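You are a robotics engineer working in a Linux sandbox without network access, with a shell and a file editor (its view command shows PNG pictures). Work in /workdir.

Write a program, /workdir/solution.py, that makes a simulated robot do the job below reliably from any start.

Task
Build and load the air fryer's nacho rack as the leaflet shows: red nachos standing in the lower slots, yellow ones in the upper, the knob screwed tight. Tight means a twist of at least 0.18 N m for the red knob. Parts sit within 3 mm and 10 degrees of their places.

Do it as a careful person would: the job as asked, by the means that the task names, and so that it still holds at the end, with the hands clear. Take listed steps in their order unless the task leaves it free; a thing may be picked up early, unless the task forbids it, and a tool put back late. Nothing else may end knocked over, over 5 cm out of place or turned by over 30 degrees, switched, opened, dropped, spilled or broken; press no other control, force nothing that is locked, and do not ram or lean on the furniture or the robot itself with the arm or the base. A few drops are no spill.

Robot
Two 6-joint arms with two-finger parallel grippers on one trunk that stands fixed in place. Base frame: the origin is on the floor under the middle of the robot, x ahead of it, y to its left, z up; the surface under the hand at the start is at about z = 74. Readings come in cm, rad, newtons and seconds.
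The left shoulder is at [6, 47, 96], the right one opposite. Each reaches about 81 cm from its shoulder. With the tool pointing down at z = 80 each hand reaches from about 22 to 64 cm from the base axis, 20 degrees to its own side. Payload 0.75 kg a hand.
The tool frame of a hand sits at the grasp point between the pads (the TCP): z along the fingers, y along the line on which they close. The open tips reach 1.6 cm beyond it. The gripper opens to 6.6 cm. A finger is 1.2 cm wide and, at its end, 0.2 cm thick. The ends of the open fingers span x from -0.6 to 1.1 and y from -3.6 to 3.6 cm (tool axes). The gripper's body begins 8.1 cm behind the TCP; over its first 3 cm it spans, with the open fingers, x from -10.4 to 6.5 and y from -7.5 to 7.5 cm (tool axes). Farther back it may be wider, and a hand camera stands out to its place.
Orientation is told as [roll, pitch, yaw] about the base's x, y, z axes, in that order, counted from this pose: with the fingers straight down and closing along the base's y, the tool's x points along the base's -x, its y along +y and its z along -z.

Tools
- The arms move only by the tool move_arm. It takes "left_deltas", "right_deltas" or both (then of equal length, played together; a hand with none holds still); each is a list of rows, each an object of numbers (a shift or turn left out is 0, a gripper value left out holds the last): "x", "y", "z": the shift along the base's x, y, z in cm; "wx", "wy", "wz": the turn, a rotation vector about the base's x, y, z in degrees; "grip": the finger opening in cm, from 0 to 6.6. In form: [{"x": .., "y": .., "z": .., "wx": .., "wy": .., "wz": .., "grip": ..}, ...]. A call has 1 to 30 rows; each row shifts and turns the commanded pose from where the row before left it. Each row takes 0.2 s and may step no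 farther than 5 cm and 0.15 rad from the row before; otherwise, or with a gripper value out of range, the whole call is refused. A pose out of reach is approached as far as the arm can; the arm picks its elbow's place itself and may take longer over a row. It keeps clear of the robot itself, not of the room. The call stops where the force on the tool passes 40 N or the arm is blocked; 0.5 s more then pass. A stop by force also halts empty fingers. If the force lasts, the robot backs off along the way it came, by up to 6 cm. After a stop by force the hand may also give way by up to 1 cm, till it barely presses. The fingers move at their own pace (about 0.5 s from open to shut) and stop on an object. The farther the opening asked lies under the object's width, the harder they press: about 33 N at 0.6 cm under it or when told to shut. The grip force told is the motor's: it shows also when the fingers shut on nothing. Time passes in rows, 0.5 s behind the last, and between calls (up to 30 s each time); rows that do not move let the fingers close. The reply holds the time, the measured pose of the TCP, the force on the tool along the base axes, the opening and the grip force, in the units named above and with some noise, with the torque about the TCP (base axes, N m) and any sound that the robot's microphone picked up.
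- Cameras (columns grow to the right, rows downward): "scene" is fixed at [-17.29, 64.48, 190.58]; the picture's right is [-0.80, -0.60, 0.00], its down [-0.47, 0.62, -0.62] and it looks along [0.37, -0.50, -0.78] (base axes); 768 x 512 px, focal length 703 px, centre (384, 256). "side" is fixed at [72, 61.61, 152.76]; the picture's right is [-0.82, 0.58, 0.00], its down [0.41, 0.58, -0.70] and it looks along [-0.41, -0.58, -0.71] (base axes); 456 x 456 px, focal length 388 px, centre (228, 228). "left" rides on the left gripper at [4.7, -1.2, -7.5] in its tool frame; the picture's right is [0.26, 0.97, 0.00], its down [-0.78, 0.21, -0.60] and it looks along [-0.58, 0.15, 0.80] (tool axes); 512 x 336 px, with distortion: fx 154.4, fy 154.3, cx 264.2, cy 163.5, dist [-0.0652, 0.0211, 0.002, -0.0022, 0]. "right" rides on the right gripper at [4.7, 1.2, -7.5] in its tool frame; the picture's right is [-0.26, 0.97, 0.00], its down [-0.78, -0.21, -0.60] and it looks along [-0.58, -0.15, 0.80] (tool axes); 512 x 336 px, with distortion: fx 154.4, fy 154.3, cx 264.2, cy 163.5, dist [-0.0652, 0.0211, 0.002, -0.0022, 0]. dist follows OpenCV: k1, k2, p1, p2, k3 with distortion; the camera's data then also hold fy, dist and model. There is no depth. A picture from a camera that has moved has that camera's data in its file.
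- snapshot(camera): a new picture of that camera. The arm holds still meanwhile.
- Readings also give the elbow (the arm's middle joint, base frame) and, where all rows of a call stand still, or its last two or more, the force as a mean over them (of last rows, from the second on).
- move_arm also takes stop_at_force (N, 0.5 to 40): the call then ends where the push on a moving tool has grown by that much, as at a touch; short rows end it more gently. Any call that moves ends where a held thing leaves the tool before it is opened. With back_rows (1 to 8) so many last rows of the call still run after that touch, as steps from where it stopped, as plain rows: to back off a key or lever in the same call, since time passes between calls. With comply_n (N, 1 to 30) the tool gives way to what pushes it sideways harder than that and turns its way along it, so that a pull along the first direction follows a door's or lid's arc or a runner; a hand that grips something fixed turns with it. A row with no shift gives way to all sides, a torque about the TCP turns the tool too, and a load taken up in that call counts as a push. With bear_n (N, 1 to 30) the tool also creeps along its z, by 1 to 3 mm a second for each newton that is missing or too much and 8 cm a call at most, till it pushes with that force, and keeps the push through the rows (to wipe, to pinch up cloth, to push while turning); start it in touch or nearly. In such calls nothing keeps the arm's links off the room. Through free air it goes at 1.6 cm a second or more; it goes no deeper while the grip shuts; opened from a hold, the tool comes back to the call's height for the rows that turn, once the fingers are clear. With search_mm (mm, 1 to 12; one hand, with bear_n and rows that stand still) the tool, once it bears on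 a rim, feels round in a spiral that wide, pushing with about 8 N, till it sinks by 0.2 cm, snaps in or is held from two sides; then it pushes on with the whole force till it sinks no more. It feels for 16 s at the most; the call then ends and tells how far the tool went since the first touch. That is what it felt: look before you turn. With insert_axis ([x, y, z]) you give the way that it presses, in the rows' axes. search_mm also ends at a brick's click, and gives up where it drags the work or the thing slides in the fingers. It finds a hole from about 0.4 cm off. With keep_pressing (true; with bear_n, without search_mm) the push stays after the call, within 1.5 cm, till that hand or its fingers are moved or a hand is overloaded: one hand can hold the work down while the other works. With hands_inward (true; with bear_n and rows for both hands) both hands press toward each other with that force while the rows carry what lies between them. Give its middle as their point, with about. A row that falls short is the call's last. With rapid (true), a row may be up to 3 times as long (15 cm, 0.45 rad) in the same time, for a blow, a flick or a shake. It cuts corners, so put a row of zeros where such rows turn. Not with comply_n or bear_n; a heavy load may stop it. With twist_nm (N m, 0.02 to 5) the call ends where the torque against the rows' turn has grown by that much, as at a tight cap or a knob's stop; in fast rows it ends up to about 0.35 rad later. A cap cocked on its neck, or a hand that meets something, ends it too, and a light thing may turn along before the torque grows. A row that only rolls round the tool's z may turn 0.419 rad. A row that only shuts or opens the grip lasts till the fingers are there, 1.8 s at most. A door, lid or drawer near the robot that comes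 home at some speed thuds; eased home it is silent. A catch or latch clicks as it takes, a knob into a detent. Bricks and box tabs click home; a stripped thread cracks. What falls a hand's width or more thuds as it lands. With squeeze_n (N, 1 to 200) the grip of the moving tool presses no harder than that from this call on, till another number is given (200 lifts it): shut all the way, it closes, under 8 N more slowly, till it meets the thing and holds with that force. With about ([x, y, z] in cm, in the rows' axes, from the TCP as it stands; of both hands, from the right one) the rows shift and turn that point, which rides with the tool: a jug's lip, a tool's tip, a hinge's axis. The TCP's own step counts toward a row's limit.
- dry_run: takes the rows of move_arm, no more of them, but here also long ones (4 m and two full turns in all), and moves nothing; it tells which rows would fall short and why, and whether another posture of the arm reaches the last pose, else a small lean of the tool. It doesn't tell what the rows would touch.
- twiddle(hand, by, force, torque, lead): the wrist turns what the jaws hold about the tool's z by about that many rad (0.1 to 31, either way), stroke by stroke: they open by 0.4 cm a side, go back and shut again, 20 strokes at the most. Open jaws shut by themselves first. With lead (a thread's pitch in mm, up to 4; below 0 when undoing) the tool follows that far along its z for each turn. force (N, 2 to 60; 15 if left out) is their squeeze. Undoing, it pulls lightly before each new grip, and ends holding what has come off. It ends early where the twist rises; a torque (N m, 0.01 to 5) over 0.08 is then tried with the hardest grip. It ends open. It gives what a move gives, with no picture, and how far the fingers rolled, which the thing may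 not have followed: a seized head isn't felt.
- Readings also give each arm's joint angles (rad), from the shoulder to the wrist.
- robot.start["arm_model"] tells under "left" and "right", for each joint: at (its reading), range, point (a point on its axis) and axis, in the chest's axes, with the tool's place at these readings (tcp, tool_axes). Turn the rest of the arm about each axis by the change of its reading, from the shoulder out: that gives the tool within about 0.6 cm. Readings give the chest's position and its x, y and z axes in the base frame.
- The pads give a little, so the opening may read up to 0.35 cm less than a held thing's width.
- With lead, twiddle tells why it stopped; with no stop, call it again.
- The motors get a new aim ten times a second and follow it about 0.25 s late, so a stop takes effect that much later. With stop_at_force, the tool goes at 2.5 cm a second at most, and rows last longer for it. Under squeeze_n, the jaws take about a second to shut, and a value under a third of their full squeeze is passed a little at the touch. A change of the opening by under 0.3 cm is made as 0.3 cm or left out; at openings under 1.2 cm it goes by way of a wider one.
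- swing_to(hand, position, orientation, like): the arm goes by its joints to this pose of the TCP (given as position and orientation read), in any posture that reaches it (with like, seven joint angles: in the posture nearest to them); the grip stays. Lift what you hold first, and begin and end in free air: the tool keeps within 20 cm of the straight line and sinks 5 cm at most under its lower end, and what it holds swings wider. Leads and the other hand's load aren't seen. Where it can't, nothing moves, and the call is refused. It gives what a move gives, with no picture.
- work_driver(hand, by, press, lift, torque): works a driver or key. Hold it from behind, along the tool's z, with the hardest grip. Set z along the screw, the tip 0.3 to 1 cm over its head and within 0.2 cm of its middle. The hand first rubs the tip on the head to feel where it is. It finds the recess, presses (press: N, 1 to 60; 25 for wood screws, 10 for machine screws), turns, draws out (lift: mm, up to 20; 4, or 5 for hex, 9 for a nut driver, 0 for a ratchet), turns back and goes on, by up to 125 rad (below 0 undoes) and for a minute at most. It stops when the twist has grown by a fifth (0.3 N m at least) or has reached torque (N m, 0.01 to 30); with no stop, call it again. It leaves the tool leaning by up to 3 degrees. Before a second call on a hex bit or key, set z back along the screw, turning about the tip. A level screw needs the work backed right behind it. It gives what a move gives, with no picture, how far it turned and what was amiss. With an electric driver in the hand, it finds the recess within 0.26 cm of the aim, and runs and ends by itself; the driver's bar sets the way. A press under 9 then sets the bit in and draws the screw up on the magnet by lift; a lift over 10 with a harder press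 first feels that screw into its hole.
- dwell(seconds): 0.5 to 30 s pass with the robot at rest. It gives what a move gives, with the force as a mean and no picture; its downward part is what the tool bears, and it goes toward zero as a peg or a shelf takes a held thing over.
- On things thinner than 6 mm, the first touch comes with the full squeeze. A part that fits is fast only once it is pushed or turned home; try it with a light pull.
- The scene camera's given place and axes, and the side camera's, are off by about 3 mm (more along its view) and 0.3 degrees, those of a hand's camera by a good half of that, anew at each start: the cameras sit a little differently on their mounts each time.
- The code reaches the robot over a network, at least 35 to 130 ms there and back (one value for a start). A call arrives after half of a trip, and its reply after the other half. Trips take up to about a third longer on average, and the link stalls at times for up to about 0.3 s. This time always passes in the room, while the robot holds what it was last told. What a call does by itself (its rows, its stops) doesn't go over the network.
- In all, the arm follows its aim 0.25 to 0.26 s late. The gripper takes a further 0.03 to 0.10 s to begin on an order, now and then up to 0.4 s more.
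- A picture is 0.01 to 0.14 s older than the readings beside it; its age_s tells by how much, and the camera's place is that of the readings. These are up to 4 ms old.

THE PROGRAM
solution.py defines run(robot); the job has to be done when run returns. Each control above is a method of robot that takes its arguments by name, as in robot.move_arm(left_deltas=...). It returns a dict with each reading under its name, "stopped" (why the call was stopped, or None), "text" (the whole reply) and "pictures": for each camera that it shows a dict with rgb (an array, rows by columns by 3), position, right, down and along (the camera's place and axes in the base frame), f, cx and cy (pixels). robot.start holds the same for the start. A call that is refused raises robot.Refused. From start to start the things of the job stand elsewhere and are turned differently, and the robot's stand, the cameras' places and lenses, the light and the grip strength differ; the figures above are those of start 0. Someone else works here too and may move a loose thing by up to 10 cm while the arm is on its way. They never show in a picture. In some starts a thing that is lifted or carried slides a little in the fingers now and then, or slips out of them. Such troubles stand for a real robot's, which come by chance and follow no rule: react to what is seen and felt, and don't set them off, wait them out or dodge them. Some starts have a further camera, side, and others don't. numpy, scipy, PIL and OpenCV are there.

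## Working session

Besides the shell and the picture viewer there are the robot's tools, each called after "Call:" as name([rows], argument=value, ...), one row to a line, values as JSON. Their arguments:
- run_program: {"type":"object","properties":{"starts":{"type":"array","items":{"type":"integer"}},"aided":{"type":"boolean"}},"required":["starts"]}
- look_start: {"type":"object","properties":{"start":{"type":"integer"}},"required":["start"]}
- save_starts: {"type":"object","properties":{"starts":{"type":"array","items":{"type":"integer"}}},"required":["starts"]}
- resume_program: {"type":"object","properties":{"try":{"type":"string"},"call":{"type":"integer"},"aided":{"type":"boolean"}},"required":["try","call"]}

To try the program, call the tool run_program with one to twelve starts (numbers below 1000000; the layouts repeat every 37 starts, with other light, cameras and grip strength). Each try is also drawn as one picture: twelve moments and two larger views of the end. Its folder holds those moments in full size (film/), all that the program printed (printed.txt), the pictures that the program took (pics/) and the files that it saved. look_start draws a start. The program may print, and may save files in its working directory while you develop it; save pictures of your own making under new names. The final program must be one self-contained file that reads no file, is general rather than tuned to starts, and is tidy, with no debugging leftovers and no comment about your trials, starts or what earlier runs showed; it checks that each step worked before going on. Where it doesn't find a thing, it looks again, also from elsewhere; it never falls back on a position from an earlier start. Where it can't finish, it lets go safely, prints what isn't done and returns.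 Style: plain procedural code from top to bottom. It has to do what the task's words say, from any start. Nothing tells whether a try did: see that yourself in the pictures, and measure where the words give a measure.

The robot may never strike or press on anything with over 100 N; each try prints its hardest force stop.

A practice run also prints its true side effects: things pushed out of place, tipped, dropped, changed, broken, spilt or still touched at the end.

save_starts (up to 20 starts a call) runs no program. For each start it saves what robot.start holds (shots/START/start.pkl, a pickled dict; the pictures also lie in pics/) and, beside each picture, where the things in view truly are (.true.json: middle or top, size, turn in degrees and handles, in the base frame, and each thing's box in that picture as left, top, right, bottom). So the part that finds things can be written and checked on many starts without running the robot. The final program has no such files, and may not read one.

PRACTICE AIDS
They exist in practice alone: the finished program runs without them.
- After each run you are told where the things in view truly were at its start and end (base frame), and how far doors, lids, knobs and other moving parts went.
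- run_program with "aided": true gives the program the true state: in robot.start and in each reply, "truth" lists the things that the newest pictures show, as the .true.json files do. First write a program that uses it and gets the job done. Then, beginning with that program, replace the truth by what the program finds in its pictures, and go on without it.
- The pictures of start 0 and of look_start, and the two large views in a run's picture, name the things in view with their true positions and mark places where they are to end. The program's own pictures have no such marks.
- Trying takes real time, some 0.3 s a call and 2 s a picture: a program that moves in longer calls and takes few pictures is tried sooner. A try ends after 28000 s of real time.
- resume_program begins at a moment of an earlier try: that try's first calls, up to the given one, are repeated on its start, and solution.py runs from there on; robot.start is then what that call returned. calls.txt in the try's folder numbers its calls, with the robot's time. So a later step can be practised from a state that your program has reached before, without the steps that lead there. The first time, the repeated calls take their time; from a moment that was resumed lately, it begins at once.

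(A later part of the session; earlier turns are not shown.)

```bash
cd /workdir; cat src/d_find.py
```

```text
# ---------------------------------------------------------------- the things of the job

def tube(radius, low, high, count=40):
    return np.r_[ring(radius, low, count), ring(radius, high, count)]


def box(length, width, low, high):
    return np.array([(a * length / 2, b * width / 2, z) for a in (-1, 1) for b in (-1, 1) for z in (low, high)])


def dark_paint(view):
    return view.rgb[..., 2]


def black_paint(view):
    return 2 * view.rgb[..., 2] - view.rgb[..., 0]


def steel_paint(view):
    return -view.rgb[..., 0]


def wood_paint(view):
    return view.rgb[..., 2] - view.rgb[..., 0]


def red_paint(view):
    return 2 * view.rgb[..., 1] - view.rgb[..., 0] - view.rgb[..., 2]


def yellow_paint(view):
    return -red_paint(view)


def hiding(paint, bodies):
    """A paint like the given one that leaves out what the bodies hide."""
    def painted(view):
        image = paint(view).copy()
        for body in bodies:
            image[cover(view, body)] = np.nan
        return image

    return painted


PAINTS = {"black": black_paint, "red": red_paint, "yellow": yellow_paint, "dark": dark_paint, "wood": wood_paint,
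          "grey": rack_paint}
BOSS, SHOULDER, TIP = 1.1, 8.55, 10.1
POST_TIP = tube(0.3, SHOULDER, TIP, 16)
NACHO = np.array([(x + 0.35 * np.cos(a), y, z + 0.35 * np.sin(a)) for x, z in ((-2.23, 0.35), (2.23, 0.35), (0, 4.15))
                  for a in np.arange(12) * np.pi / 6 for y in (-0.15, 0.15)])
WALL_HEIGHT, WALL_WIDTH = 1.2, 0.8
WALLS = box(3.6, WALL_WIDTH, 0, WALL_HEIGHT)
NACHO_BACK = np.array([(side * 2.0 * t, 0, 4.25 - 3.6 * t) for side in (-1, 1) for t in np.linspace(0, 0.6, 6)])

# Each thing's origin is under its middle. z: the height at which its colour is sought; pinch and width: where
# and how thick it is gripped; lean and reach: how far the tool may lean and the arm stretch with it; tilt: how
# far a nacho can tip over in its slots; strays: how else it may be off; opening: how wide the fingers may be there.
THINGS = {
    "pan": dict(colours=[DARK], radius=8.9, height=1.6, z=1.0, pinch=8.0, width=0.95, lean=56, reach=56.3,
                paint="dark", bodies=[np.r_[ring(8.76, 0, 60), ring(8.9, 1.53, 60)]], spin=1e-4),
    "rack": dict(colours=[GREY], radius=8.45, height=2.1, z=0.5, pinch=1.62, width=2.4, lean=36, reach=57.5,
                 paint="grey", bodies=HOLES, spin=0.3, tilt=9 * DEG, opening=3.0,
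                 strays=[shift(x, 0, 0.27) @ turn(y=-8 * DEG * np.sign(x)) for x in (-0.8, 0.8, -1.4, 1.4)],
                 slots=[turn(z=45 * k * DEG) @ shift(5.3, 0, PLATE) for k in range(8)]),
    "riser": dict(colours=[DARK, GREY], radius=1.35, height=3.57, z=2.2, pinch=1.8, width=2.66, lean=50, reach=REACH,
                  paint="black", bodies=[tube(1.33, 0, 3.57, 24)], spin=1e-4),
    "knob": dict(colours=[RED], radius=1.35, height=3.06, z=2.5, pinch=1.8, width=2.65, lean=48, reach=REACH,
                 paint="red", bodies=[apply(turn(z=22.5 * DEG), tube(1.4, 1.75, 3.06, 8))], spin=0.3),
    "stand": dict(radius=8.0, z=1.2,
                  paint="wood", bodies=[box(25.0, 7.17, 0, 1.17)], spin=0.1, tilt=6 * DEG, opening=2.4,
                  strays=[shift(x, y) for x in (-0.9, 0, 0.9) for y in (-0.45, 0, 0.45) if x or y],
                  slots=[placed((k - 3.5) * 3.1, 0, 1.2, np.pi / 2) for k in range(8)]),
}


def new_thing(name):
    return SimpleNamespace(name=name, pose=None, foot=0.0, load=[None] * 8, trouble=[0] * 8,
                           square=None, home=None, **THINGS[name])


def refit(thing, view, pose, spread=None):
    """A thing's pose near the given one, and how well the picture bears it out, from 0 to 1."""
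    if spread is None:
        spread = (1, 1, 0.15, 0.02, 0.02, thing.spin) if thing.foot else (1, 1, 0.05, 0.002, 0.002, thing.spin)
    widths = {"rack": (4, 3, 2, 1.5), "stand": (10, 6, 3, 2, 1.5)}.get(thing.name, (6, 3, 2, 1.5))
    in_front = [apply(pose @ thing.slots[k], body) for k in (0, 7) if thing.name == "stand"
                for body in [WALLS] + [NACHO] * bool(thing.load[k])]
    pose, share, count = fit([view], hiding(PAINTS[thing.paint], in_front), thing.bodies, pose, spread, widths)
    if VERBOSE: print('  refit', thing.name, six(pose), round(share, 2), count) #DEV
    unhidden = 1 - 0.04 * sum(map(bool, thing.load)) if thing.name == "rack" else 1
    return pose, share / unhidden * min(1, count / (8 * thing.radius))


def guess_stand(views, near, within):
    """The rough pose of a nacho stand, its long axis pointing away from the robot, in a list."""
    points, kinds = top_view(views, near, within + 15, job.table + 1.5)
    reds = cv2.blur((kinds == RED).astype(np.float32), (25, 25)) > 0.004
    cells, best = grid((0, 0), 15, CELL, 0), (0.45, [])
    for yaw in np.arange(-88, 90, 4) * DEG:
        local = abs(apply(turn(z=-yaw), cells))
        score = stand_out(kinds, [WOOD, RED], np.maximum(local[..., 0] - 12.5, local[..., 1] - 3.7))
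        score *= (apart(points.T, near).T <= within) * (0.7 + 0.3 * reds)
        if score.max() > best[0]:
            best = score.max(), [placed(*points[np.unravel_index(score.argmax(), score.shape)][:2], job.table, yaw)]
    return best[1]


def guesses(thing, view, near, within):
    """Rough poses that a thing may have, within some distance of a place."""
    found, foot = [], job.table + thing.foot
    large = [other for other in job.loose if thing.name == "riser" and other.radius > 2]
    places = [middle for middle in find_discs([view], thing.colours, thing.radius, foot + thing.z, near, within)
              if between_stands(middle) and all(apart(middle, other.pose[:3, 3]) > 8.5 for other in large)]
    for middle in places[:6]:
        guess = shift(middle[0], middle[1], foot)
        if thing.name == "rack":
            guess = match_holes(view, guess, 1.2)
        if thing.name in ("rack", "knob"):
            found += [guess, guess @ turn(z=22.5 * DEG)]
        else:
            found += [shift(*k * heading(bearing(view.pose[:3, 3], middle))) @ guess for k in (0, -0.9, 0.9)]
    return found


def seek(thing, views, near, within):
    """The pose of a thing that stands within some distance of a place, or None."""
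    rough = guess_stand(views, near, within) if thing.name == "stand" else None
    best = 0.25 if rough else 0.55, None
    for view in views:
        for guess in guesses(thing, view, near, within) if rough is None else rough:
            pose, merit = refit(thing, view, guess)
            if thing.radius < 2:
                rim = outline(view, apply(pose, thing.bodies[0]))[0]
                merit *= np.isfinite(sample(view, view.clear, rim[None])).mean() ** 0.5
            merit -= 0.004 * apart(pose[:3, 3], view.pose[:3, 3])
            if merit > best[0]:
                best = merit, pose
    return best[1]


def note(thing, pose):
    """Keep a thing's pose. A rack on the post keeps the order of its slots, and tells where the pan is."""
    if thing is job.pan:
        pose = placed(*pose[:3, 3], yaw_of(thing.pose))
    if thing is job.tier:
        pose = pose @ turn(z=45 * DEG * round((yaw_of(thing.pose) - yaw_of(pose)) / (45 * DEG)))
        note(job.pan, shift(z=-thing.foot) @ pose)
    thing.pose = pose


def see_again(thing, view):
    """Refine a thing's pose from a picture. Returns whether it is still about where it was."""
    pose, merit = refit(thing, view, thing.pose)
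    if merit < 0.45 and thing.name == "rack":
        pose, merit = refit(thing, view, match_holes(view, thing.pose, 0.9, 9))
    if merit >= 0.45:
        note(thing, pose)
    return merit >= 0.45


def see_post(view):
    """Refine the pan's place from the bright tip of its post."""
    pose, share, count = fit([view], steel_paint, [POST_TIP], job.pan.pose, (0.3, 0.3, 0.02, 1e-4, 1e-4, 1e-4),
                             (5, 3, 2, 1.5))
    if VERBOSE: print('  post', six(pose), share, count) #DEV
    if share > 0.45 and count > 8 and apart(pose[:3, 3], job.pan.pose[:3, 3]) < 0.3:
        note(job.pan, pose)


def square_up(view, rack):
    """Turn a rack's pose by an eighth if need be, so that its axes lie as the square hole in its hub."""
    hole = box(0.95, 0.95, 2.09, 2.1)
    fits = [fit([view], rack_paint, [hole], rack.pose @ turn(z=yaw), (0.05, 0.05, 0.02, 1e-4, 1e-4, 1e-4), (2, 1.5))[1]
            for yaw in (0, 45 * DEG)]
    if VERBOSE: print('  square', fits) #DEV
    if fits[1] > fits[0]:
        rack.pose = rack.pose @ turn(z=45 * DEG)


def between_stands(point):
    return all(arm.stand.pose is None or side_of(arm) * apply(inv(arm.stand.pose), point)[1] < -3.5 for arm in job.arms)


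def nacho_colour(views, pose, tilt):
    """'red' or 'yellow' for a nacho that stands at the pose, upright or tipped over by tilt, else None."""
    value = 0.0
    for angle in (0, -tilt, tilt):
        values = [sample(view, red_paint(view), apply(pose @ turn(x=angle), NACHO_BACK)[None]) for view in views]
        if np.isfinite(values).sum() > 3:
            value = max(value, np.nanmedian(values), key=abs)
    if VERBOSE: print('  chroma', round(value)) #DEV
    return "red" if value < -20 else "yellow" if value > 12 else None


def floor_plan(views, near):
    """For each cell of the table: how far it is from the table's edge, and from things that are no parts of the job."""
    points, kinds = top_view(views, near, 70, job.table)
    blue = cv2.morphologyEx((kinds == BLUE).astype(np.uint8), cv2.MORPH_OPEN, np.ones((3, 3)))
    _, parts, stats, _ = cv2.connectedComponentsWithStats(blue)
    large = np.isin(parts, 1 + np.flatnonzero(stats[1:, cv2.CC_STAT_AREA] > 0.1 * stats[1:, cv2.CC_STAT_AREA].max()))
    table = np.zeros_like(blue)
    cv2.fillConvexPoly(table, cv2.convexHull(cv2.findNonZero(large.astype(np.uint8))), 1)
    taken = (table > 0) & (blue == 0)
    for x, y, radius, top in obstacles():
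        taken &= apart(points.T, (x, y)).T > radius + 2.5
    taken = cv2.morphologyEx(taken.astype(np.uint8), cv2.MORPH_OPEN, np.ones((7, 7)))
    edge, room, depth = (CELL * cv2.distanceTransform(m, cv2.DIST_L2, cv2.DIST_MASK_PRECISE)
                         for m in (table, 1 - taken, taken))
    return SimpleNamespace(points=points, edge=edge, room=room - depth)


def obstacles(without=()):
    """The things of the job as upright cylinders: x, y, radius and the height of the top."""
    found = []
    for thing in job.loose + [arm.stand for arm in job.arms]:
        if any(thing is other for other in without):
            continue
        if thing.name == "stand":
            found += [(*(thing.pose @ slot)[:2, 3], 3.8, job.table + 5.7) for slot in thing.slots]
        else:
            found.append((*thing.pose[:2, 3], thing.radius, job.table + thing.height))
    return found


# ---------------------------------------------------------------- looking round

def side_of(arm):
    return np.sign(arm.shoulder[1])


def park(arm):
    """Raise the hand and take it back to its own side."""
    home = tool_at(arm.shoulder + 30 * heading(-10 * DEG * side_of(arm)) + (0, 0, job.table + 24 - arm.shoulder[2]), 0)
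    if apart(where(arm)[:3, 3], home[:3, 3]) > 3:
        travel(arm, home)


def travel(arm, pose, clear=None, **options):
    """Go up, across at a safe height over the table, and down to the pose. The other arm makes way first."""
    if job.busy is not arm:
        other, job.busy = job.busy, None
        if other is not None:
            park(other)
        job.busy = arm
    if clear is None:
        clear = job.top + (6.5 if arm.holding else 4.0)
    stops = []
    for end in (where(arm), pose):
        high = shift(z=max(job.table + clear - end[2, 3], 0)) @ end
        while not reaches(arm, high) and high[2, 3] > end[2, 3] + 0.1:
            high = shift(*-0.3 * heading(bearing(arm.shoulder, high[:3, 3]))) @ high
        stops.append(high)
    glide(arm, *stops, pose, **options)
    arm.wanted = arm.q


def look_over(arm, middle, aside=0.0):
    """Pictures from high up that together show the table round a point."""
    views = []
    for ahead in (-15, 2, 19):
        travel(arm, vantage(arm, np.r_[middle[0] + ahead, middle[1] + aside, job.table], 36, 0.0))
        views.append(look(arm))
    return views


def locate(arm, thing):
    """Look for a thing where it was last seen, then farther round. Returns the pictures."""
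    thing = job.tier if thing is job.pan and job.tier else thing
    last = thing.pose[:3, 3]
    for distance, within in ((22, 12), (32, 16), (None, 45)):
        if distance is None:
            views = look_over(arm, last, 8 * side_of(arm))
        else:
            travel(arm, vantage(arm, last + (0, 0, thing.z), distance), rest=1)
            views = [look(arm)]
            if thing.radius > 2 and see_again(thing, views[0]):
                return views
        pose = seek(thing, views, last, within)
        if pose is not None:
            note(thing, pose)
            return views
    raise Unfinished("the %s was not found" % thing.name)


def agree_on_pan(middle):
    """Turn each arm's frame about its shoulder till both arms see the pan in the same place."""
    seen = [seek(job.pan, arm.views, middle, 40) for arm in job.arms]
    if any(pose is None for pose in seen):
        return
    levers = [np.cross((0, 0, 1), pose[:3, 3] - arm.shoulder)[:2] for arm, pose in zip(job.arms, seen)]
    angles = np.linalg.solve(np.c_[levers[0], -levers[1]], seen[1][:2, 3] - seen[0][:2, 3])
    print('agree', angles * 1000) #DEV
    if abs(angles).max() < 0.04:
        for arm, angle in zip(job.arms, angles):
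            swing = shift(*arm.shoulder) @ turn(z=angle) @ shift(*-arm.shoulder)
            arm.offsets[0] += angle
            for thing in arm.views + [arm.rack]:
                thing.pose = swing @ thing.pose


def survey():
    """Calibrate both arms on their racks, find all the things and map the table."""
    for arm in job.arms:
        home = arm.shoulder + 45 * heading(-33 * DEG * side_of(arm))
        seen = [make_view(arm, job.robot.start["pictures"][arm.side])]
        for aside in (0, -10, 10, None):
            places = find_discs(seen, [GREY], 8.4, job.table + 0.5, home, 24)
            arm.rack.pose = calibrate(arm, shift(*places[0])) if places else None
            if arm.rack.pose is not None or aside is None:
                break
            seen = look_over(arm, home, aside)
        need(arm.rack.pose is not None, "the %s rack was not found" % arm.side)
        arm.views = look_over(arm, arm.rack.pose[:3, 3])
    middle = (job.arms[0].rack.pose[:3, 3] + job.arms[1].rack.pose[:3, 3]) / 2
    agree_on_pan(middle)
    for aside in (-12, 12, None):
        views = job.arms[0].views + job.arms[1].views
        for arm in job.arms:
            if arm.stand.pose is None:
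                arm.stand.pose = seek(arm.stand, arm.views, arm.rack.pose[:3, 3] + (5, 18 * side_of(arm), 0), 22)
        for part in job.loose:
            if part.pose is None and (part is job.pan or job.pan.pose is not None):
                part.pose = seek(part, views, middle, 45)
        missing = [thing.name for thing in job.loose + [arm.stand for arm in job.arms] if thing.pose is None]
        if not missing or aside is None:
            break
        for arm in job.arms:
            arm.views = look_over(arm, arm.rack.pose[:3, 3] + (4, 0, 0), aside * side_of(arm))
    need(not missing, "not found: " + ", ".join(missing))
    job.floor = floor_plan(views, middle)
    for arm in job.arms: arm.views = None #DEV


def begin(robot):
    job.robot, job.table, job.busy, job.tier, job.top = robot, 74.0, None, None, TIP
    job.arms = [new_arm(side, robot.start) for side in ("left", "right")]
    job.pan, job.riser, job.knob = job.loose = [new_thing(name) for name in ("pan", "riser", "knob")]
    for arm in job.arms:
        arm.rack, arm.stand = new_thing("rack"), new_thing("stand")
        job.loose.append(arm.rack)
    take(robot.start)
```

Call:
run_program(starts=[1037,1044,1058,1062,1067,1068,1070,1071,1072,1036,1039,1041], aided=false)

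```text
start 1037: the program ran to its end; ended at 1589 s after 1192 calls; force stops 0; side effects: none; picture: runs/062_start1037/film.png
truly, at the start (base frame, cm): black drip pan middle [47.0, -3.0, 79.1], turned -90.0 degrees; round slotted rack middle [38.2, 16.5, 75.0], turned -78.0 degrees; round slotted rack middle [37.5, -22.8, 75.0], turned -80.0 degrees; black riser middle [57.1, 20.0, 75.8], turned 27.0 degrees; red chilli nacho middle [39.2, 38.4, 77.5], turned -106.0 degrees; red chilli nacho middle [45.1, 36.7, 77.5], turned -106.0 degrees; red chilli nacho middle [48.1, 35.9, 77.5], turned -106.0 degrees; red chilli nacho middle [57.1, 33.4, 77.5], turned -106.0 degrees; red chilli nacho middle [36.4, -40.8, 77.5], turned -82.0 degrees; red chilli nacho middle [45.6, -39.5, 77.5], turned -82.0 degrees; red chilli nacho middle [48.7, -39.0, 77.5], turned -82.0 degrees; red chilli nacho middle [54.8, -38.2, 77.5], turned -82.0 degrees; yellow corn nacho middle [42.1, 37.5, 77.5], turned -106.0 degrees; yellow corn nacho middle [51.1, 35.1, 77.5], turned -106.0 degrees; yellow corn nacho middle [54.1, 34.2, 77.5], turned -106.0 degrees; yellow corn nacho middle [60.1, 32.6, 77.5], turned -106.0 degrees
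truly, at the end (base frame, cm): black drip pan middle [36.1, -2.4, 79.1], turned -90.0 degrees; round slotted rack middle [36.2, -2.4, 81.8], turned -90.0 degrees; round slotted rack middle [36.1, -2.4, 76.1], turned -90.0 degrees; black riser middle [36.1, -2.4, 79.0], turned -3.0 degrees; red chilli nacho middle [39.9, 1.3, 77.7], turned -134.0 degrees; red chilli nacho middle [30.8, -2.4, 77.7], turned 0.0 degrees; red chilli nacho middle [36.1, 2.9, 77.7], turned -90.0 degrees; red chilli nacho middle [32.5, 1.3, 77.7], turned 135.0 degrees; red chilli nacho middle [32.4, -6.2, 77.7], turned -134.0 degrees; red chilli nacho middle [36.2, -7.6, 77.7], turned -89.0 degrees; red chilli nacho middle [39.8, -6.1, 77.7], turned -44.0 degrees; red chilli nacho middle [41.4, -2.4, 77.7], turned 180.0 degrees; yellow corn nacho middle [40.0, 1.4, 83.4], turned -135.0 degrees; yellow corn nacho middle [32.5, 1.4, 83.4], turned 135.0 degrees; yellow corn nacho middle [36.2, 2.8, 83.4], turned 90.0 degrees; yellow corn nacho middle [30.8, -2.4, 83.4], turned -179.0 degrees
done: pan
done: lower rack
done: riser
The red nachos stand within 1.0 mm of their slots' middles; 0 of them lean.
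done: red nachos
done: upper rack
The knob bears a twist of 0.30 N m.
done: knob
The yellow nachos stand within 1.2 mm of their slots' middles; 0 of them lean.
done: yellow nachos
done: stands back in place

start 1044: the program ran to its end; ended at 1607 s after 1164 calls; force stops 0; side effects: none; picture: runs/062_start1044/film.png
truly, at the start (base frame, cm): black drip pan middle [47.0, -3.0, 79.1], turned -90.0 degrees; round slotted rack middle [36.8, 18.4, 75.0], turned -93.0 degrees; round slotted rack middle [45.2, -23.4, 75.0], turned -7.0 degrees; black riser middle [59.1, 17.9, 75.8], turned 157.0 degrees; red chilli nacho middle [33.3, 34.3, 77.5], turned -87.0 degrees; red chilli nacho middle [39.5, 34.6, 77.5], turned -87.0 degrees; red chilli nacho middle [42.6, 34.8, 77.5], turned -87.0 degrees; red chilli nacho middle [51.9, 35.2, 77.5], turned -87.0 degrees; red chilli nacho middle [40.8, -40.9, 77.5], turned -92.0 degrees; red chilli nacho middle [50.1, -41.2, 77.5], turned -92.0 degrees; red chilli nacho middle [53.2, -41.3, 77.5], turned -92.0 degrees; red chilli nacho middle [59.4, -41.6, 77.5], turned -92.0 degrees; yellow corn nacho middle [36.4, 34.4, 77.5], turned -87.0 degrees; yellow corn nacho middle [45.7, 34.9, 77.5], turned -87.0 degrees; yellow corn nacho middle [48.8, 35.1, 77.5], turned -87.0 degrees; yellow corn nacho middle [55.0, 35.4, 77.5], turned -87.0 degrees
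truly, at the end (base frame, cm): black drip pan middle [35.1, -2.3, 79.1], turned -88.0 degrees; round slotted rack middle [35.1, -2.3, 81.8], turned -89.0 degrees; round slotted rack middle [35.1, -2.3, 76.1], turned 2.0 degrees; black riser middle [35.1, -2.3, 79.0], turned 119.0 degrees; red chilli nacho middle [31.3, 1.4, 77.7], turned -43.0 degrees; red chilli nacho middle [35.0, 3.0, 77.7], turned -88.0 degrees; red chilli nacho middle [29.8, -2.4, 77.7], turned 2.0 degrees; red chilli nacho middle [38.7, 1.5, 77.7], turned -132.0 degrees; red chilli nacho middle [31.5, -6.1, 77.7], turned -133.0 degrees; red chilli nacho middle [35.3, -7.5, 77.7], turned -88.0 degrees; red chilli nacho middle [40.5, -2.1, 77.7], turned -179.0 degrees; red chilli nacho middle [39.0, -5.9, 77.7], turned -44.0 degrees; yellow corn nacho middle [31.2, 1.5, 83.4], turned -44.0 degrees; yellow corn nacho middle [35.0, 3.1, 83.4], turned -88.0 degrees; yellow corn nacho middle [29.7, -2.3, 83.4], turned 1.0 degrees; yellow corn nacho middle [38.9, 1.6, 83.4], turned -134.0 degrees
done: pan
done: lower rack
done: riser
The red nachos stand within 0.7 mm of their slots' middles; 0 of them lean.
done: red nachos
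done: upper rack
The knob bears a twist of 0.31 N m.
done: knob
The yellow nachos stand within 1.4 mm of their slots' middles; 0 of them lean.
done: yellow nachos
done: stands back in place

start 1058: the program ran to its end; ended at 2055 s after 1382 calls; force stops 1, the hardest at 62 N; side effects: none; picture: runs/062_start1058/film.png
truly, at the start (base frame, cm): black drip pan middle [47.0, 7.0, 79.1], turned -90.0 degrees; round slotted rack middle [36.1, 26.8, 75.0], turned -81.0 degrees; round slotted rack middle [37.5, -12.5, 75.0], turned -78.0 degrees; black riser middle [33.6, 4.1, 75.8], turned -92.0 degrees; red chilli nacho middle [27.7, 46.7, 77.5], turned -97.0 degrees; red chilli nacho middle [33.8, 45.9, 77.5], turned -97.0 degrees; red chilli nacho middle [36.9, 45.5, 77.5], turned -97.0 degrees; red chilli nacho middle [46.1, 44.3, 77.5], turned -97.0 degrees; red chilli nacho middle [38.4, -28.6, 77.5], turned -102.0 degrees; red chilli nacho middle [47.5, -30.5, 77.5], turned -102.0 degrees; red chilli nacho middle [50.5, -31.1, 77.5], turned -102.0 degrees; red chilli nacho middle [56.6, -32.4, 77.5], turned -102.0 degrees; yellow corn nacho middle [30.7, 46.3, 77.5], turned -97.0 degrees; yellow corn nacho middle [40.0, 45.1, 77.5], turned -97.0 degrees; yellow corn nacho middle [43.0, 44.7, 77.5], turned -97.0 degrees; yellow corn nacho middle [49.2, 43.9, 77.5], turned -97.0 degrees
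truly, at the end (base frame, cm): black drip pan middle [34.0, -0.7, 79.1], turned -94.0 degrees; round slotted rack middle [34.0, -0.7, 81.8], turned -95.0 degrees; round slotted rack middle [34.1, -0.7, 76.1], turned -95.0 degrees; black riser middle [34.1, -0.7, 79.0], turned -80.0 degrees; red chilli nacho middle [37.6, -4.8, 77.7], turned 131.0 degrees; red chilli nacho middle [34.5, 4.5, 77.7], turned 85.0 degrees; red chilli nacho middle [38.2, 2.8, 77.7], turned 41.0 degrees; red chilli nacho middle [30.6, 2.9, 77.7], turned 130.0 degrees; red chilli nacho middle [30.2, -3.9, 77.7], turned -140.0 degrees; red chilli nacho middle [33.6, -5.9, 77.7], turned -94.0 degrees; red chilli nacho middle [39.3, -1.2, 77.7], turned 176.0 degrees; red chilli nacho middle [28.9, -0.3, 77.7], turned 175.0 degrees; yellow corn nacho middle [29.9, -4.1, 83.4], turned 41.0 degrees; yellow corn nacho middle [30.6, 3.4, 83.4], turned 130.0 degrees; yellow corn nacho middle [34.5, 4.6, 83.4], turned 86.0 degrees; yellow corn nacho middle [28.8, -0.3, 83.4], turned 175.0 degrees
done: pan
done: lower rack
done: riser
The red nachos stand within 1.3 mm of their slots' middles; 0 of them lean.
done: red nachos
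done: upper rack
The knob bears a twist of 0.28 N m.
done: knob
The yellow nachos stand within 1.3 mm of their slots' middles; 0 of them lean.
done: yellow nachos
done: stands back in place

start 1062: the program ran to its end; ended at 2021 s after 1464 calls; force stops 0; side effects: none; picture: runs/062_start1062/film.png
truly, at the start (base frame, cm): black drip pan middle [57.0, 2.0, 79.1], turned -90.0 degrees; round slotted rack middle [45.8, 22.0, 75.0], turned -81.0 degrees; round slotted rack middle [45.8, -18.0, 75.0], turned -76.0 degrees; black riser middle [40.6, 3.3, 75.8], turned 154.0 degrees; red chilli nacho middle [40.3, 43.3, 77.5], turned -104.0 degrees; red chilli nacho middle [46.3, 41.8, 77.5], turned -104.0 degrees; red chilli nacho middle [49.3, 41.0, 77.5], turned -104.0 degrees; red chilli nacho middle [58.4, 38.8, 77.5], turned -104.0 degrees; red chilli nacho middle [47.1, -34.6, 77.5], turned -88.0 degrees; red chilli nacho middle [56.4, -34.3, 77.5], turned -88.0 degrees; red chilli nacho middle [59.5, -34.2, 77.5], turned -88.0 degrees; red chilli nacho middle [65.7, -34.0, 77.5], turned -88.0 degrees; yellow corn nacho middle [43.3, 42.5, 77.5], turned -104.0 degrees; yellow corn nacho middle [52.4, 40.3, 77.5], turned -104.0 degrees; yellow corn nacho middle [55.4, 39.5, 77.5], turned -104.0 degrees; yellow corn nacho middle [61.4, 38.0, 77.5], turned -104.0 degrees
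truly, at the end (base frame, cm): black drip pan middle [40.4, -4.5, 79.1], turned -84.0 degrees; round slotted rack middle [40.3, -4.4, 81.8], turned -84.0 degrees; round slotted rack middle [40.3, -4.5, 76.1], turned -85.0 degrees; black riser middle [40.3, -4.4, 79.0], turned 158.0 degrees; red chilli nacho middle [37.0, -8.4, 77.7], turned 50.0 degrees; red chilli nacho middle [39.9, 0.7, 77.7], turned 95.0 degrees; red chilli nacho middle [35.1, -4.9, 77.7], turned -175.0 degrees; red chilli nacho middle [36.2, -1.1, 77.7], turned 141.0 degrees; red chilli nacho middle [40.8, -9.6, 77.7], turned -85.0 degrees; red chilli nacho middle [44.3, -7.7, 77.7], turned 140.0 degrees; red chilli nacho middle [45.6, -3.9, 77.7], turned -176.0 degrees; red chilli nacho middle [43.7, -0.3, 77.7], turned -131.0 degrees; yellow corn nacho middle [36.9, -8.5, 83.4], turned 51.0 degrees; yellow corn nacho middle [39.9, 0.9, 83.4], turned 96.0 degrees; yellow corn nacho middle [40.9, -9.6, 83.4], turned 96.0 degrees; yellow corn nacho middle [36.2, -1.1, 83.4], turned 141.0 degrees
done: pan
done: lower rack
done: riser
The red nachos stand within 1.4 mm of their slots' middles; 0 of them lean.
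done: red nachos
done: upper rack
The knob bears a twist of 0.31 N m.
done: knob
The yellow nachos stand within 1.2 mm of their slots' middles; 0 of them lean.
done: yellow nachos
done: stands back in place

start 1067: the program ran to its end; ended at 1898 s after 1364 calls; force stops 0; side effects: none; picture: runs/062_start1067/film.png
truly, at the start (base frame, cm): black drip pan middle [56.2, -7.5, 79.1], turned -88.0 degrees; round slotted rack middle [44.0, 12.5, 75.0], turned -178.0 degrees; round slotted rack middle [47.5, -27.5, 75.0], turned -78.0 degrees; black riser middle [42.4, -11.0, 75.8], turned -52.0 degrees; red chilli nacho middle [47.8, 27.2, 77.5], turned -84.0 degrees; red chilli nacho middle [54.0, 27.9, 77.5], turned -84.0 degrees; red chilli nacho middle [57.1, 28.2, 77.5], turned -84.0 degrees; red chilli nacho middle [66.3, 29.2, 77.5], turned -84.0 degrees; red chilli nacho middle [48.0, -42.9, 77.5], turned -91.0 degrees; red chilli nacho middle [57.3, -43.1, 77.5], turned -91.0 degrees; red chilli nacho middle [60.4, -43.2, 77.5], turned -91.0 degrees; red chilli nacho middle [66.6, -43.4, 77.5], turned -91.0 degrees; yellow corn nacho middle [50.9, 27.5, 77.5], turned -84.0 degrees; yellow corn nacho middle [60.2, 28.5, 77.5], turned -84.0 degrees; yellow corn nacho middle [63.2, 28.9, 77.5], turned -84.0 degrees; yellow corn nacho middle [69.4, 29.6, 77.5], turned -84.0 degrees
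truly, at the end (base frame, cm): black drip pan middle [42.5, -7.7, 79.1], turned -91.0 degrees; round slotted rack middle [42.5, -7.7, 81.8], turned 178.0 degrees; round slotted rack middle [42.5, -7.7, 76.1], turned -92.0 degrees; black riser middle [42.6, -7.6, 79.0], turned -39.0 degrees; red chilli nacho middle [38.7, -11.2, 77.7], turned -136.0 degrees; red chilli nacho middle [42.7, -2.5, 77.7], turned -91.0 degrees; red chilli nacho middle [42.4, -13.0, 77.7], turned -89.0 degrees; red chilli nacho middle [38.7, -4.1, 77.7], turned -47.0 degrees; red chilli nacho middle [37.3, -7.8, 77.7], turned 178.0 degrees; red chilli nacho middle [46.1, -11.4, 77.7], turned -49.0 degrees; red chilli nacho middle [47.9, -7.9, 77.7], turned 179.0 degrees; red chilli nacho middle [46.4, -3.9, 77.7], turned -137.0 degrees; yellow corn nacho middle [38.6, -11.3, 83.4], turned -137.0 degrees; yellow corn nacho middle [42.7, -2.4, 83.4], turned -92.0 degrees; yellow corn nacho middle [46.3, -4.0, 83.4], turned -137.0 degrees; yellow corn nacho middle [38.9, -3.9, 83.4], turned -47.0 degrees
done: pan
done: lower rack
done: riser
The red nachos stand within 1.3 mm of their slots' middles; 0 of them lean.
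done: red nachos
done: upper rack
The knob bears a twist of 0.27 N m.
done: knob
The yellow nachos stand within 1.5 mm of their slots' middles; 0 of them lean.
done: yellow nachos
done: stands back in place

start 1068: the program ran to its end; ended at 1645 s after 1232 calls; force stops 0; side effects: none; picture: runs/062_start1068/film.png
truly, at the start (base frame, cm): black drip pan middle [48.5, -7.5, 79.1], turned -92.0 degrees; round slotted rack middle [45.4, 12.8, 75.0], turned -6.0 degrees; round slotted rack middle [40.1, -27.4, 75.0], turned -80.0 degrees; black riser middle [31.2, 13.8, 75.8], turned 8.0 degrees; red chilli nacho middle [33.5, 34.0, 77.5], turned -103.0 degrees; red chilli nacho middle [39.5, 32.6, 77.5], turned -103.0 degrees; red chilli nacho middle [42.5, 31.9, 77.5], turned -103.0 degrees; red chilli nacho middle [51.5, 29.7, 77.5], turned -103.0 degrees; red chilli nacho middle [34.3, -43.3, 77.5], turned -92.0 degrees; red chilli nacho middle [43.6, -43.6, 77.5], turned -92.0 degrees; red chilli nacho middle [46.7, -43.7, 77.5], turned -92.0 degrees; red chilli nacho middle [52.9, -43.9, 77.5], turned -92.0 degrees; yellow corn nacho middle [36.5, 33.3, 77.5], turned -103.0 degrees; yellow corn nacho middle [45.5, 31.1, 77.5], turned -103.0 degrees; yellow corn nacho middle [48.5, 30.4, 77.5], turned -103.0 degrees; yellow corn nacho middle [54.6, 29.0, 77.5], turned -103.0 degrees
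truly, at the end (base frame, cm): black drip pan middle [34.5, -4.2, 79.1], turned -87.0 degrees; round slotted rack middle [34.5, -4.3, 81.8], turned 3.0 degrees; round slotted rack middle [34.5, -4.3, 76.1], turned -87.0 degrees; black riser middle [34.5, -4.2, 79.0], turned 1.0 degrees; red chilli nacho middle [30.6, -0.7, 77.7], turned -42.0 degrees; red chilli nacho middle [34.2, 1.1, 77.7], turned -87.0 degrees; red chilli nacho middle [29.3, -4.5, 77.7], turned 3.0 degrees; red chilli nacho middle [30.9, -8.3, 77.7], turned -132.0 degrees; red chilli nacho middle [34.8, -9.4, 77.7], turned -87.0 degrees; red chilli nacho middle [39.8, -3.8, 77.7], turned -177.0 degrees; red chilli nacho middle [38.5, -7.8, 77.7], turned -42.0 degrees; yellow corn nacho middle [30.4, -0.6, 83.4], turned -42.0 degrees; yellow corn nacho middle [34.3, 1.1, 83.4], turned -87.0 degrees; yellow corn nacho middle [29.0, -4.5, 83.4], turned 3.0 degrees; yellow corn nacho middle [38.0, -0.3, 83.4], turned -132.0 degrees; yellow corn nacho middle [31.0, -8.2, 83.4], turned -132.0 degrees
done: pan
done: lower rack
done: riser
The red nachos stand within 1.4 mm of their slots' middles; 0 of them lean.
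done: red nachos
done: upper rack
The knob bears a twist of 0.32 N m.
done: knob
The yellow nachos stand within 1.3 mm of their slots' middles; 0 of them lean.
done: yellow nachos
done: stands back in place

start 1070: the program ran to its end; ended at 1732 s after 1314 calls; force stops 0; side effects: none; picture: runs/062_start1070/film.png
truly, at the start (base frame, cm): black drip pan middle [52.0, 7.0, 79.1], turned -90.0 degrees; round slotted rack middle [41.9, 27.7, 75.0], turned -73.0 degrees; round slotted rack middle [45.2, -13.0, 75.0], turned 86.0 degrees; black riser middle [60.3, 27.3, 75.8], turned 66.0 degrees; red chilli nacho middle [41.6, 43.8, 77.5], turned -76.0 degrees; red chilli nacho middle [47.6, 45.3, 77.5], turned -76.0 degrees; red chilli nacho middle [50.6, 46.1, 77.5], turned -76.0 degrees; red chilli nacho middle [59.6, 48.3, 77.5], turned -76.0 degrees; red chilli nacho middle [36.8, -28.0, 77.5], turned -99.0 degrees; red chilli nacho middle [46.0, -29.4, 77.5], turned -99.0 degrees; red chilli nacho middle [49.0, -29.9, 77.5], turned -99.0 degrees; red chilli nacho middle [55.2, -30.8, 77.5], turned -99.0 degrees; yellow corn nacho middle [44.6, 44.5, 77.5], turned -76.0 degrees; yellow corn nacho middle [53.6, 46.8, 77.5], turned -76.0 degrees; yellow corn nacho middle [56.6, 47.6, 77.5], turned -76.0 degrees; yellow corn nacho middle [62.7, 49.1, 77.5], turned -76.0 degrees
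truly, at the end (base frame, cm): black drip pan middle [35.9, -1.6, 79.1], turned -90.0 degrees; round slotted rack middle [35.9, -1.6, 81.8], turned -90.0 degrees; round slotted rack middle [35.9, -1.6, 76.1], turned 90.0 degrees; black riser middle [35.9, -1.6, 79.0], turned 15.0 degrees; red chilli nacho middle [32.2, 2.2, 77.7], turned -45.0 degrees; red chilli nacho middle [35.8, 3.8, 77.7], turned -89.0 degrees; red chilli nacho middle [30.7, -1.6, 77.7], turned 0.0 degrees; red chilli nacho middle [39.6, 2.0, 77.7], turned -135.0 degrees; red chilli nacho middle [32.2, -5.3, 77.7], turned -135.0 degrees; red chilli nacho middle [35.9, -6.7, 77.7], turned -90.0 degrees; red chilli nacho middle [39.3, -5.4, 77.7], turned -45.0 degrees; red chilli nacho middle [41.1, -1.5, 77.7], turned -180.0 degrees; yellow corn nacho middle [32.1, 2.1, 83.4], turned -45.0 degrees; yellow corn nacho middle [36.0, 3.8, 83.4], turned -90.0 degrees; yellow corn nacho middle [30.7, -1.6, 83.4], turned 1.0 degrees; yellow corn nacho middle [39.7, 2.2, 83.4], turned -135.0 degrees
done: pan
done: lower rack
done: riser
The red nachos stand within 1.4 mm of their slots' middles; 0 of them lean.
done: red nachos
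done: upper rack
The knob bears a twist of 0.27 N m.
done: knob
The yellow nachos stand within 1.1 mm of their slots' middles; 0 of them lean.
done: yellow nachos
done: stands back in place

start 1071: the program ran to its end; ended at 1715 s after 1307 calls; force stops 0; side effects: none; picture: runs/062_start1071/film.png
truly, at the start (base frame, cm): black drip pan middle [47.0, -8.0, 79.1], turned -90.0 degrees; round slotted rack middle [37.5, 11.5, 75.0], turned -78.0 degrees; round slotted rack middle [37.6, -28.9, 75.0], turned -89.0 degrees; black riser middle [34.9, -7.0, 75.8], turned -1.0 degrees; red chilli nacho middle [31.9, 31.4, 77.5], turned -100.0 degrees; red chilli nacho middle [38.0, 30.3, 77.5], turned -100.0 degrees; red chilli nacho middle [41.0, 29.7, 77.5], turned -100.0 degrees; red chilli nacho middle [50.2, 28.1, 77.5], turned -100.0 degrees; red chilli nacho middle [36.8, -47.1, 77.5], turned -90.0 degrees; red chilli nacho middle [46.1, -47.1, 77.5], turned -90.0 degrees; red chilli nacho middle [49.2, -47.1, 77.5], turned -90.0 degrees; red chilli nacho middle [55.4, -47.1, 77.5], turned -90.0 degrees; yellow corn nacho middle [34.9, 30.9, 77.5], turned -100.0 degrees; yellow corn nacho middle [44.1, 29.2, 77.5], turned -100.0 degrees; yellow corn nacho middle [47.1, 28.6, 77.5], turned -100.0 degrees; yellow corn nacho middle [53.2, 27.5, 77.5], turned -100.0 degrees
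truly, at the end (base frame, cm): black drip pan middle [33.0, -6.7, 79.1], turned -90.0 degrees; round slotted rack middle [32.9, -6.7, 81.8], turned -90.0 degrees; round slotted rack middle [33.0, -6.7, 76.1], turned -90.0 degrees; black riser middle [32.9, -6.8, 79.0], turned 61.0 degrees; red chilli nacho middle [36.5, -2.7, 77.7], turned -135.0 degrees; red chilli nacho middle [32.9, -1.5, 77.7], turned -90.0 degrees; red chilli nacho middle [27.6, -6.8, 77.7], turned 0.0 degrees; red chilli nacho middle [29.2, -3.0, 77.7], turned -45.0 degrees; red chilli nacho middle [29.3, -10.4, 77.7], turned -135.0 degrees; red chilli nacho middle [32.9, -12.0, 77.7], turned -90.0 degrees; red chilli nacho middle [38.1, -6.4, 77.7], turned -180.0 degrees; red chilli nacho middle [36.6, -10.3, 77.7], turned -46.0 degrees; yellow corn nacho middle [36.7, -3.0, 83.4], turned -135.0 degrees; yellow corn nacho middle [32.8, -1.3, 83.4], turned -90.0 degrees; yellow corn nacho middle [27.6, -6.7, 83.4], turned 0.0 degrees; yellow corn nacho middle [29.1, -3.0, 83.4], turned -45.0 degrees
done: pan
done: lower rack
done: riser
The red nachos stand within 1.3 mm of their slots' middles; 0 of them lean.
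done: red nachos
done: upper rack
The knob bears a twist of 0.28 N m.
done: knob
The yellow nachos stand within 0.9 mm of their slots' middles; 0 of them lean.
done: yellow nachos
done: stands back in place

start 1072: the program ran to its end; ended at 1830 s after 1391 calls; force stops 0; side effects: none; picture: runs/062_start1072/film.png
truly, at the start (base frame, cm): black drip pan middle [57.0, -3.0, 79.1], turned -90.0 degrees; round slotted rack middle [46.0, 16.7, 75.0], turned -79.0 degrees; round slotted rack middle [50.1, -23.2, 75.0], turned -85.0 degrees; black riser middle [59.3, 10.9, 75.8], turned -121.0 degrees; red chilli nacho middle [42.1, 32.4, 77.5], turned -80.0 degrees; red chilli nacho middle [48.2, 33.5, 77.5], turned -80.0 degrees; red chilli nacho middle [51.3, 34.1, 77.5], turned -80.0 degrees; red chilli nacho middle [60.4, 35.7, 77.5], turned -80.0 degrees; red chilli nacho middle [42.6, -39.4, 77.5], turned -96.0 degrees; red chilli nacho middle [51.8, -40.3, 77.5], turned -96.0 degrees; red chilli nacho middle [54.9, -40.7, 77.5], turned -96.0 degrees; red chilli nacho middle [61.1, -41.3, 77.5], turned -96.0 degrees; yellow corn nacho middle [45.2, 32.9, 77.5], turned -80.0 degrees; yellow corn nacho middle [54.3, 34.6, 77.5], turned -80.0 degrees; yellow corn nacho middle [57.4, 35.2, 77.5], turned -80.0 degrees; yellow corn nacho middle [63.5, 36.3, 77.5], turned -80.0 degrees
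truly, at the end (base frame, cm): black drip pan middle [40.7, -5.8, 79.1], turned -104.0 degrees; round slotted rack middle [40.7, -5.8, 81.8], turned -104.0 degrees; round slotted rack middle [40.7, -5.8, 76.1], turned -104.0 degrees; black riser middle [40.7, -5.8, 79.0], turned -150.0 degrees; red chilli nacho middle [36.2, -8.5, 77.7], turned -148.0 degrees; red chilli nacho middle [35.5, -4.5, 77.7], turned -14.0 degrees; red chilli nacho middle [42.0, -0.7, 77.7], turned -104.0 degrees; red chilli nacho middle [38.0, -1.3, 77.7], turned -59.0 degrees; red chilli nacho middle [39.4, -10.8, 77.7], turned -104.0 degrees; red chilli nacho middle [43.4, -10.2, 77.7], turned -58.0 degrees; red chilli nacho middle [45.8, -7.0, 77.7], turned 166.0 degrees; yellow corn nacho middle [36.1, -8.4, 83.4], turned -149.0 degrees; yellow corn nacho middle [35.5, -4.5, 83.4], turned -14.0 degrees; yellow corn nacho middle [42.0, -0.6, 83.4], turned -104.0 degrees; yellow corn nacho middle [37.9, -1.3, 83.4], turned -59.0 degrees; yellow corn nacho middle [39.4, -10.9, 83.4], turned -104.0 degrees
done: pan
done: lower rack
done: riser
The red nachos stand within 1.2 mm of their slots' middles; 0 of them lean.
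done: red nachos
done: upper rack
The knob bears a twist of 0.36 N m.
done: knob
The yellow nachos stand within 1.3 mm of their slots' middles; 0 of them lean.
done: yellow nachos
done: stands back in place

start 1036: the program ran to its end; ended at 1629 s after 1208 calls; force stops 0; side effects: none; picture: runs/062_start1036/film.png
truly, at the start (base frame, cm): black drip pan middle [47.0, -3.0, 79.1], turned -90.0 degrees; round slotted rack middle [45.4, 17.8, 75.0], turned -90.0 degrees; round slotted rack middle [46.2, -24.8, 75.0], turned 82.0 degrees; black riser middle [29.5, -22.1, 75.8], turned -97.0 degrees; red chilli nacho middle [28.4, 35.7, 77.5], turned -88.0 degrees; red chilli nacho middle [34.6, 35.9, 77.5], turned -88.0 degrees; red chilli nacho middle [37.7, 36.0, 77.5], turned -88.0 degrees; red chilli nacho middle [47.0, 36.4, 77.5], turned -88.0 degrees; red chilli nacho middle [40.3, -40.7, 77.5], turned -92.0 degrees; red chilli nacho middle [49.6, -40.9, 77.5], turned -92.0 degrees; red chilli nacho middle [52.7, -41.0, 77.5], turned -92.0 degrees; red chilli nacho middle [58.9, -41.2, 77.5], turned -92.0 degrees; yellow corn nacho middle [31.5, 35.8, 77.5], turned -88.0 degrees; yellow corn nacho middle [40.8, 36.2, 77.5], turned -88.0 degrees; yellow corn nacho middle [43.9, 36.3, 77.5], turned -88.0 degrees; yellow corn nacho middle [50.1, 36.5, 77.5], turned -88.0 degrees
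truly, at the end (base frame, cm): black drip pan middle [33.6, -0.9, 79.1], turned -90.0 degrees; round slotted rack middle [33.6, -0.9, 81.8], turned -91.0 degrees; round slotted rack middle [33.6, -0.9, 76.1], turned 91.0 degrees; black riser middle [33.5, -0.9, 79.0], turned -83.0 degrees; red chilli nacho middle [29.8, 2.8, 77.7], turned -44.0 degrees; red chilli nacho middle [33.5, 4.4, 77.7], turned -89.0 degrees; red chilli nacho middle [39.0, -0.8, 77.7], turned 1.0 degrees; red chilli nacho middle [28.3, -0.9, 77.7], turned 1.0 degrees; red chilli nacho middle [29.8, -4.8, 77.7], turned -134.0 degrees; red chilli nacho middle [33.7, -6.2, 77.7], turned -89.0 degrees; red chilli nacho middle [37.3, -4.6, 77.7], turned -44.0 degrees; red chilli nacho middle [37.2, 2.8, 77.7], turned -134.0 degrees; yellow corn nacho middle [29.9, 3.0, 83.4], turned -47.0 degrees; yellow corn nacho middle [33.7, 4.5, 83.4], turned -91.0 degrees; yellow corn nacho middle [28.4, -0.7, 83.4], turned -1.0 degrees; yellow corn nacho middle [29.7, -4.7, 83.4], turned -136.0 degrees
done: pan
done: lower rack
done: riser
The red nachos stand within 1.1 mm of their slots' middles; 0 of them lean.
done: red nachos
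done: upper rack
The knob bears a twist of 0.28 N m.
done: knob
The yellow nachos stand within 1.4 mm of their slots' middles; 0 of them lean.
done: yellow nachos
done: stands back in place

start 1039: the program ran to its end; ended at 1854 s after 1394 calls; force stops 0; side effects: none; picture: runs/062_start1039/film.png
truly, at the start (base frame, cm): black drip pan middle [44.0, 0.7, 79.1], turned -90.0 degrees; round slotted rack middle [59.2, 21.0, 75.0], turned 100.0 degrees; round slotted rack middle [50.8, -19.1, 75.0], turned 85.0 degrees; black riser middle [30.7, -4.2, 75.8], turned -123.0 degrees; red chilli nacho middle [43.9, 36.4, 77.5], turned -91.0 degrees; red chilli nacho middle [50.1, 36.3, 77.5], turned -91.0 degrees; red chilli nacho middle [53.2, 36.2, 77.5], turned -91.0 degrees; red chilli nacho middle [62.5, 36.1, 77.5], turned -91.0 degrees; red chilli nacho middle [42.5, -34.0, 77.5], turned -92.0 degrees; red chilli nacho middle [51.8, -34.3, 77.5], turned -92.0 degrees; red chilli nacho middle [54.9, -34.4, 77.5], turned -92.0 degrees; red chilli nacho middle [61.1, -34.7, 77.5], turned -92.0 degrees; yellow corn nacho middle [47.0, 36.3, 77.5], turned -91.0 degrees; yellow corn nacho middle [56.3, 36.2, 77.5], turned -91.0 degrees; yellow corn nacho middle [59.4, 36.1, 77.5], turned -91.0 degrees; yellow corn nacho middle [65.6, 36.0, 77.5], turned -91.0 degrees
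truly, at the end (base frame, cm): black drip pan middle [36.7, -2.4, 79.1], turned -98.0 degrees; round slotted rack middle [36.7, -2.4, 81.8], turned 82.0 degrees; round slotted rack middle [36.7, -2.4, 76.1], turned 83.0 degrees; black riser middle [36.7, -2.3, 79.0], turned -120.0 degrees; red chilli nacho middle [32.5, -5.6, 77.7], turned -142.0 degrees; red chilli nacho middle [37.4, 2.8, 77.7], turned -98.0 degrees; red chilli nacho middle [31.7, -1.7, 77.7], turned -8.0 degrees; red chilli nacho middle [33.5, 1.9, 77.7], turned -52.0 degrees; red chilli nacho middle [36.0, -7.6, 77.7], turned -97.0 degrees; red chilli nacho middle [42.0, -3.1, 77.7], turned 172.0 degrees; red chilli nacho middle [39.9, -6.6, 77.7], turned -53.0 degrees; red chilli nacho middle [40.9, 0.8, 77.7], turned -143.0 degrees; yellow corn nacho middle [32.4, -5.6, 83.4], turned -143.0 degrees; yellow corn nacho middle [37.4, 2.9, 83.4], turned -98.0 degrees; yellow corn nacho middle [31.3, -1.6, 83.4], turned -8.0 degrees; yellow corn nacho middle [33.4, 1.9, 83.4], turned -53.0 degrees
done: pan
done: lower rack
done: riser
The red nachos stand within 1.2 mm of their slots' middles; 0 of them lean.
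done: red nachos
done: upper rack
The knob bears a twist of 0.27 N m.
done: knob
The yellow nachos stand within 0.8 mm of their slots' middles; 0 of them lean.
done: yellow nachos
done: stands back in place

start 1041: the program ran to its end; ended at 1629 s after 1132 calls; force stops 0; side effects: none; picture: runs/062_start1041/film.png
truly, at the start (base frame, cm): black drip pan middle [47.0, 2.0, 79.1], turned -90.0 degrees; round slotted rack middle [38.0, 24.4, 75.0], turned -84.0 degrees; round slotted rack middle [36.1, -17.1, 75.0], turned -82.0 degrees; black riser middle [55.6, 17.7, 75.8], turned -95.0 degrees; red chilli nacho middle [35.0, 43.4, 77.5], turned -98.0 degrees; red chilli nacho middle [41.1, 42.5, 77.5], turned -98.0 degrees; red chilli nacho middle [44.2, 42.1, 77.5], turned -98.0 degrees; red chilli nacho middle [53.4, 40.7, 77.5], turned -98.0 degrees; red chilli nacho middle [38.4, -33.2, 77.5], turned -95.0 degrees; red chilli nacho middle [47.7, -34.1, 77.5], turned -95.0 degrees; red chilli nacho middle [50.8, -34.4, 77.5], turned -95.0 degrees; red chilli nacho middle [56.9, -35.0, 77.5], turned -95.0 degrees; yellow corn nacho middle [38.0, 43.0, 77.5], turned -98.0 degrees; yellow corn nacho middle [47.2, 41.6, 77.5], turned -98.0 degrees; yellow corn nacho middle [50.3, 41.2, 77.5], turned -98.0 degrees; yellow corn nacho middle [56.4, 40.3, 77.5], turned -98.0 degrees
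truly, at the end (base frame, cm): black drip pan middle [33.4, 3.6, 79.1], turned -88.0 degrees; round slotted rack middle [33.5, 3.5, 76.1], turned -88.0 degrees; round slotted rack middle [33.5, 3.6, 81.8], turned -88.0 degrees; black riser middle [33.5, 3.6, 79.0], turned -123.0 degrees; red chilli nacho middle [36.8, 7.6, 77.7], turned -133.0 degrees; red chilli nacho middle [29.6, 7.2, 77.7], turned 136.0 degrees; red chilli nacho middle [38.8, 3.7, 77.7], turned 3.0 degrees; red chilli nacho middle [33.3, 8.8, 77.7], turned 92.0 degrees; red chilli nacho middle [29.9, -0.3, 77.7], turned -133.0 degrees; red chilli nacho middle [33.7, -1.8, 77.7], turned -88.0 degrees; red chilli nacho middle [28.2, 3.4, 77.7], turned -177.0 degrees; red chilli nacho middle [37.4, 0.0, 77.7], turned -44.0 degrees; yellow corn nacho middle [29.5, 7.3, 83.4], turned 137.0 degrees; yellow corn nacho middle [33.2, 9.0, 83.4], turned 92.0 degrees; yellow corn nacho middle [38.7, 3.9, 83.4], turned -177.0 degrees; yellow corn nacho middle [37.2, 7.5, 83.4], turned 47.0 degrees
done: pan
done: lower rack
done: riser
The red nachos stand within 0.6 mm of their slots' middles; 0 of them lean.
done: red nachos
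done: upper rack
The knob bears a twist of 0.28 N m.
done: knob
The yellow nachos stand within 1.0 mm of their slots' middles; 0 of them lean.
done: yellow nachos
done: stands back in place
```

```bash
cd /workdir; cp solution.py tmp/solution_062.py; ls runs/062_start1058 runs/062_start1058/film; cat runs/062_start1058/printed.txt; head -5 runs/062_start1058/calls.txt | cut -c1-250; grep -n -i "stop" runs/062_start1058/calls.txt | cut -c1-250 | head -30; ls -ld --time-style=full-iso runs/062*
```

```text
runs/062_start1058:
calls.txt
film
film.png
pics
printed.txt
solution.py

runs/062_start1058/film:
00_0s.png
01_51s.png
02_117s.png
03_191s.png
04_293s.png
05_447s.png
06_684s.png
07_850s.png
08_1049s.png
09_1297s.png
10_1684s.png
11_2055s.png
done: pan
done: lower rack
done: riser
The red nachos stand within 1.3 mm of their slots' middles; 0 of them lean.
done: red nachos
done: upper rack
The knob bears a twist of 0.28 N m.
done: knob
The yellow nachos stand within 1.3 mm of their slots' middles; 0 of them lean.
done: yellow nachos
done: stands back in place
1 2.6 s move_arm
2 2.8 s snapshot
3 6.0 s move_arm
4 6.1 s snapshot
5 9.4 s move_arm
drwxr-xr-x 4 agent agent 4096 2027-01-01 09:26:13.071683662 +0000 runs/062_start1036
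drwxr-xr-x 4 agent agent 4096 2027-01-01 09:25:57.063682986 +0000 runs/062_start1037
drwxr-xr-x 4 agent agent 4096 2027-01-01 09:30:10.471693675 +0000 runs/062_start1039
drwxr-xr-x 4 agent agent 4096 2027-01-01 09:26:29.487684354 +0000 runs/062_start1041
drwxr-xr-x 4 agent agent 4096 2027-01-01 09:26:29.239684343 +0000 runs/062_start1044
drwxr-xr-x 4 agent agent 4096 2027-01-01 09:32:36.271699824 +0000 runs/062_start1058
drwxr-xr-x 4 agent agent 4096 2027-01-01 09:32:32.391699661 +0000 runs/062_start1062
drwxr-xr-x 4 agent agent 4096 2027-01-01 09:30:52.043695428 +0000 runs/062_start1067
drwxr-xr-x 4 agent agent 4096 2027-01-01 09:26:56.579685497 +0000 runs/062_start1068
drwxr-xr-x 4 agent agent 4096 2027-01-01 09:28:21.407689075 +0000 runs/062_start1070
drwxr-xr-x 4 agent agent 4096 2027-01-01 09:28:24.015689185 +0000 runs/062_start1071
drwxr-xr-x 4 agent agent 4096 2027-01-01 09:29:21.627691615 +0000 runs/062_start1072
```

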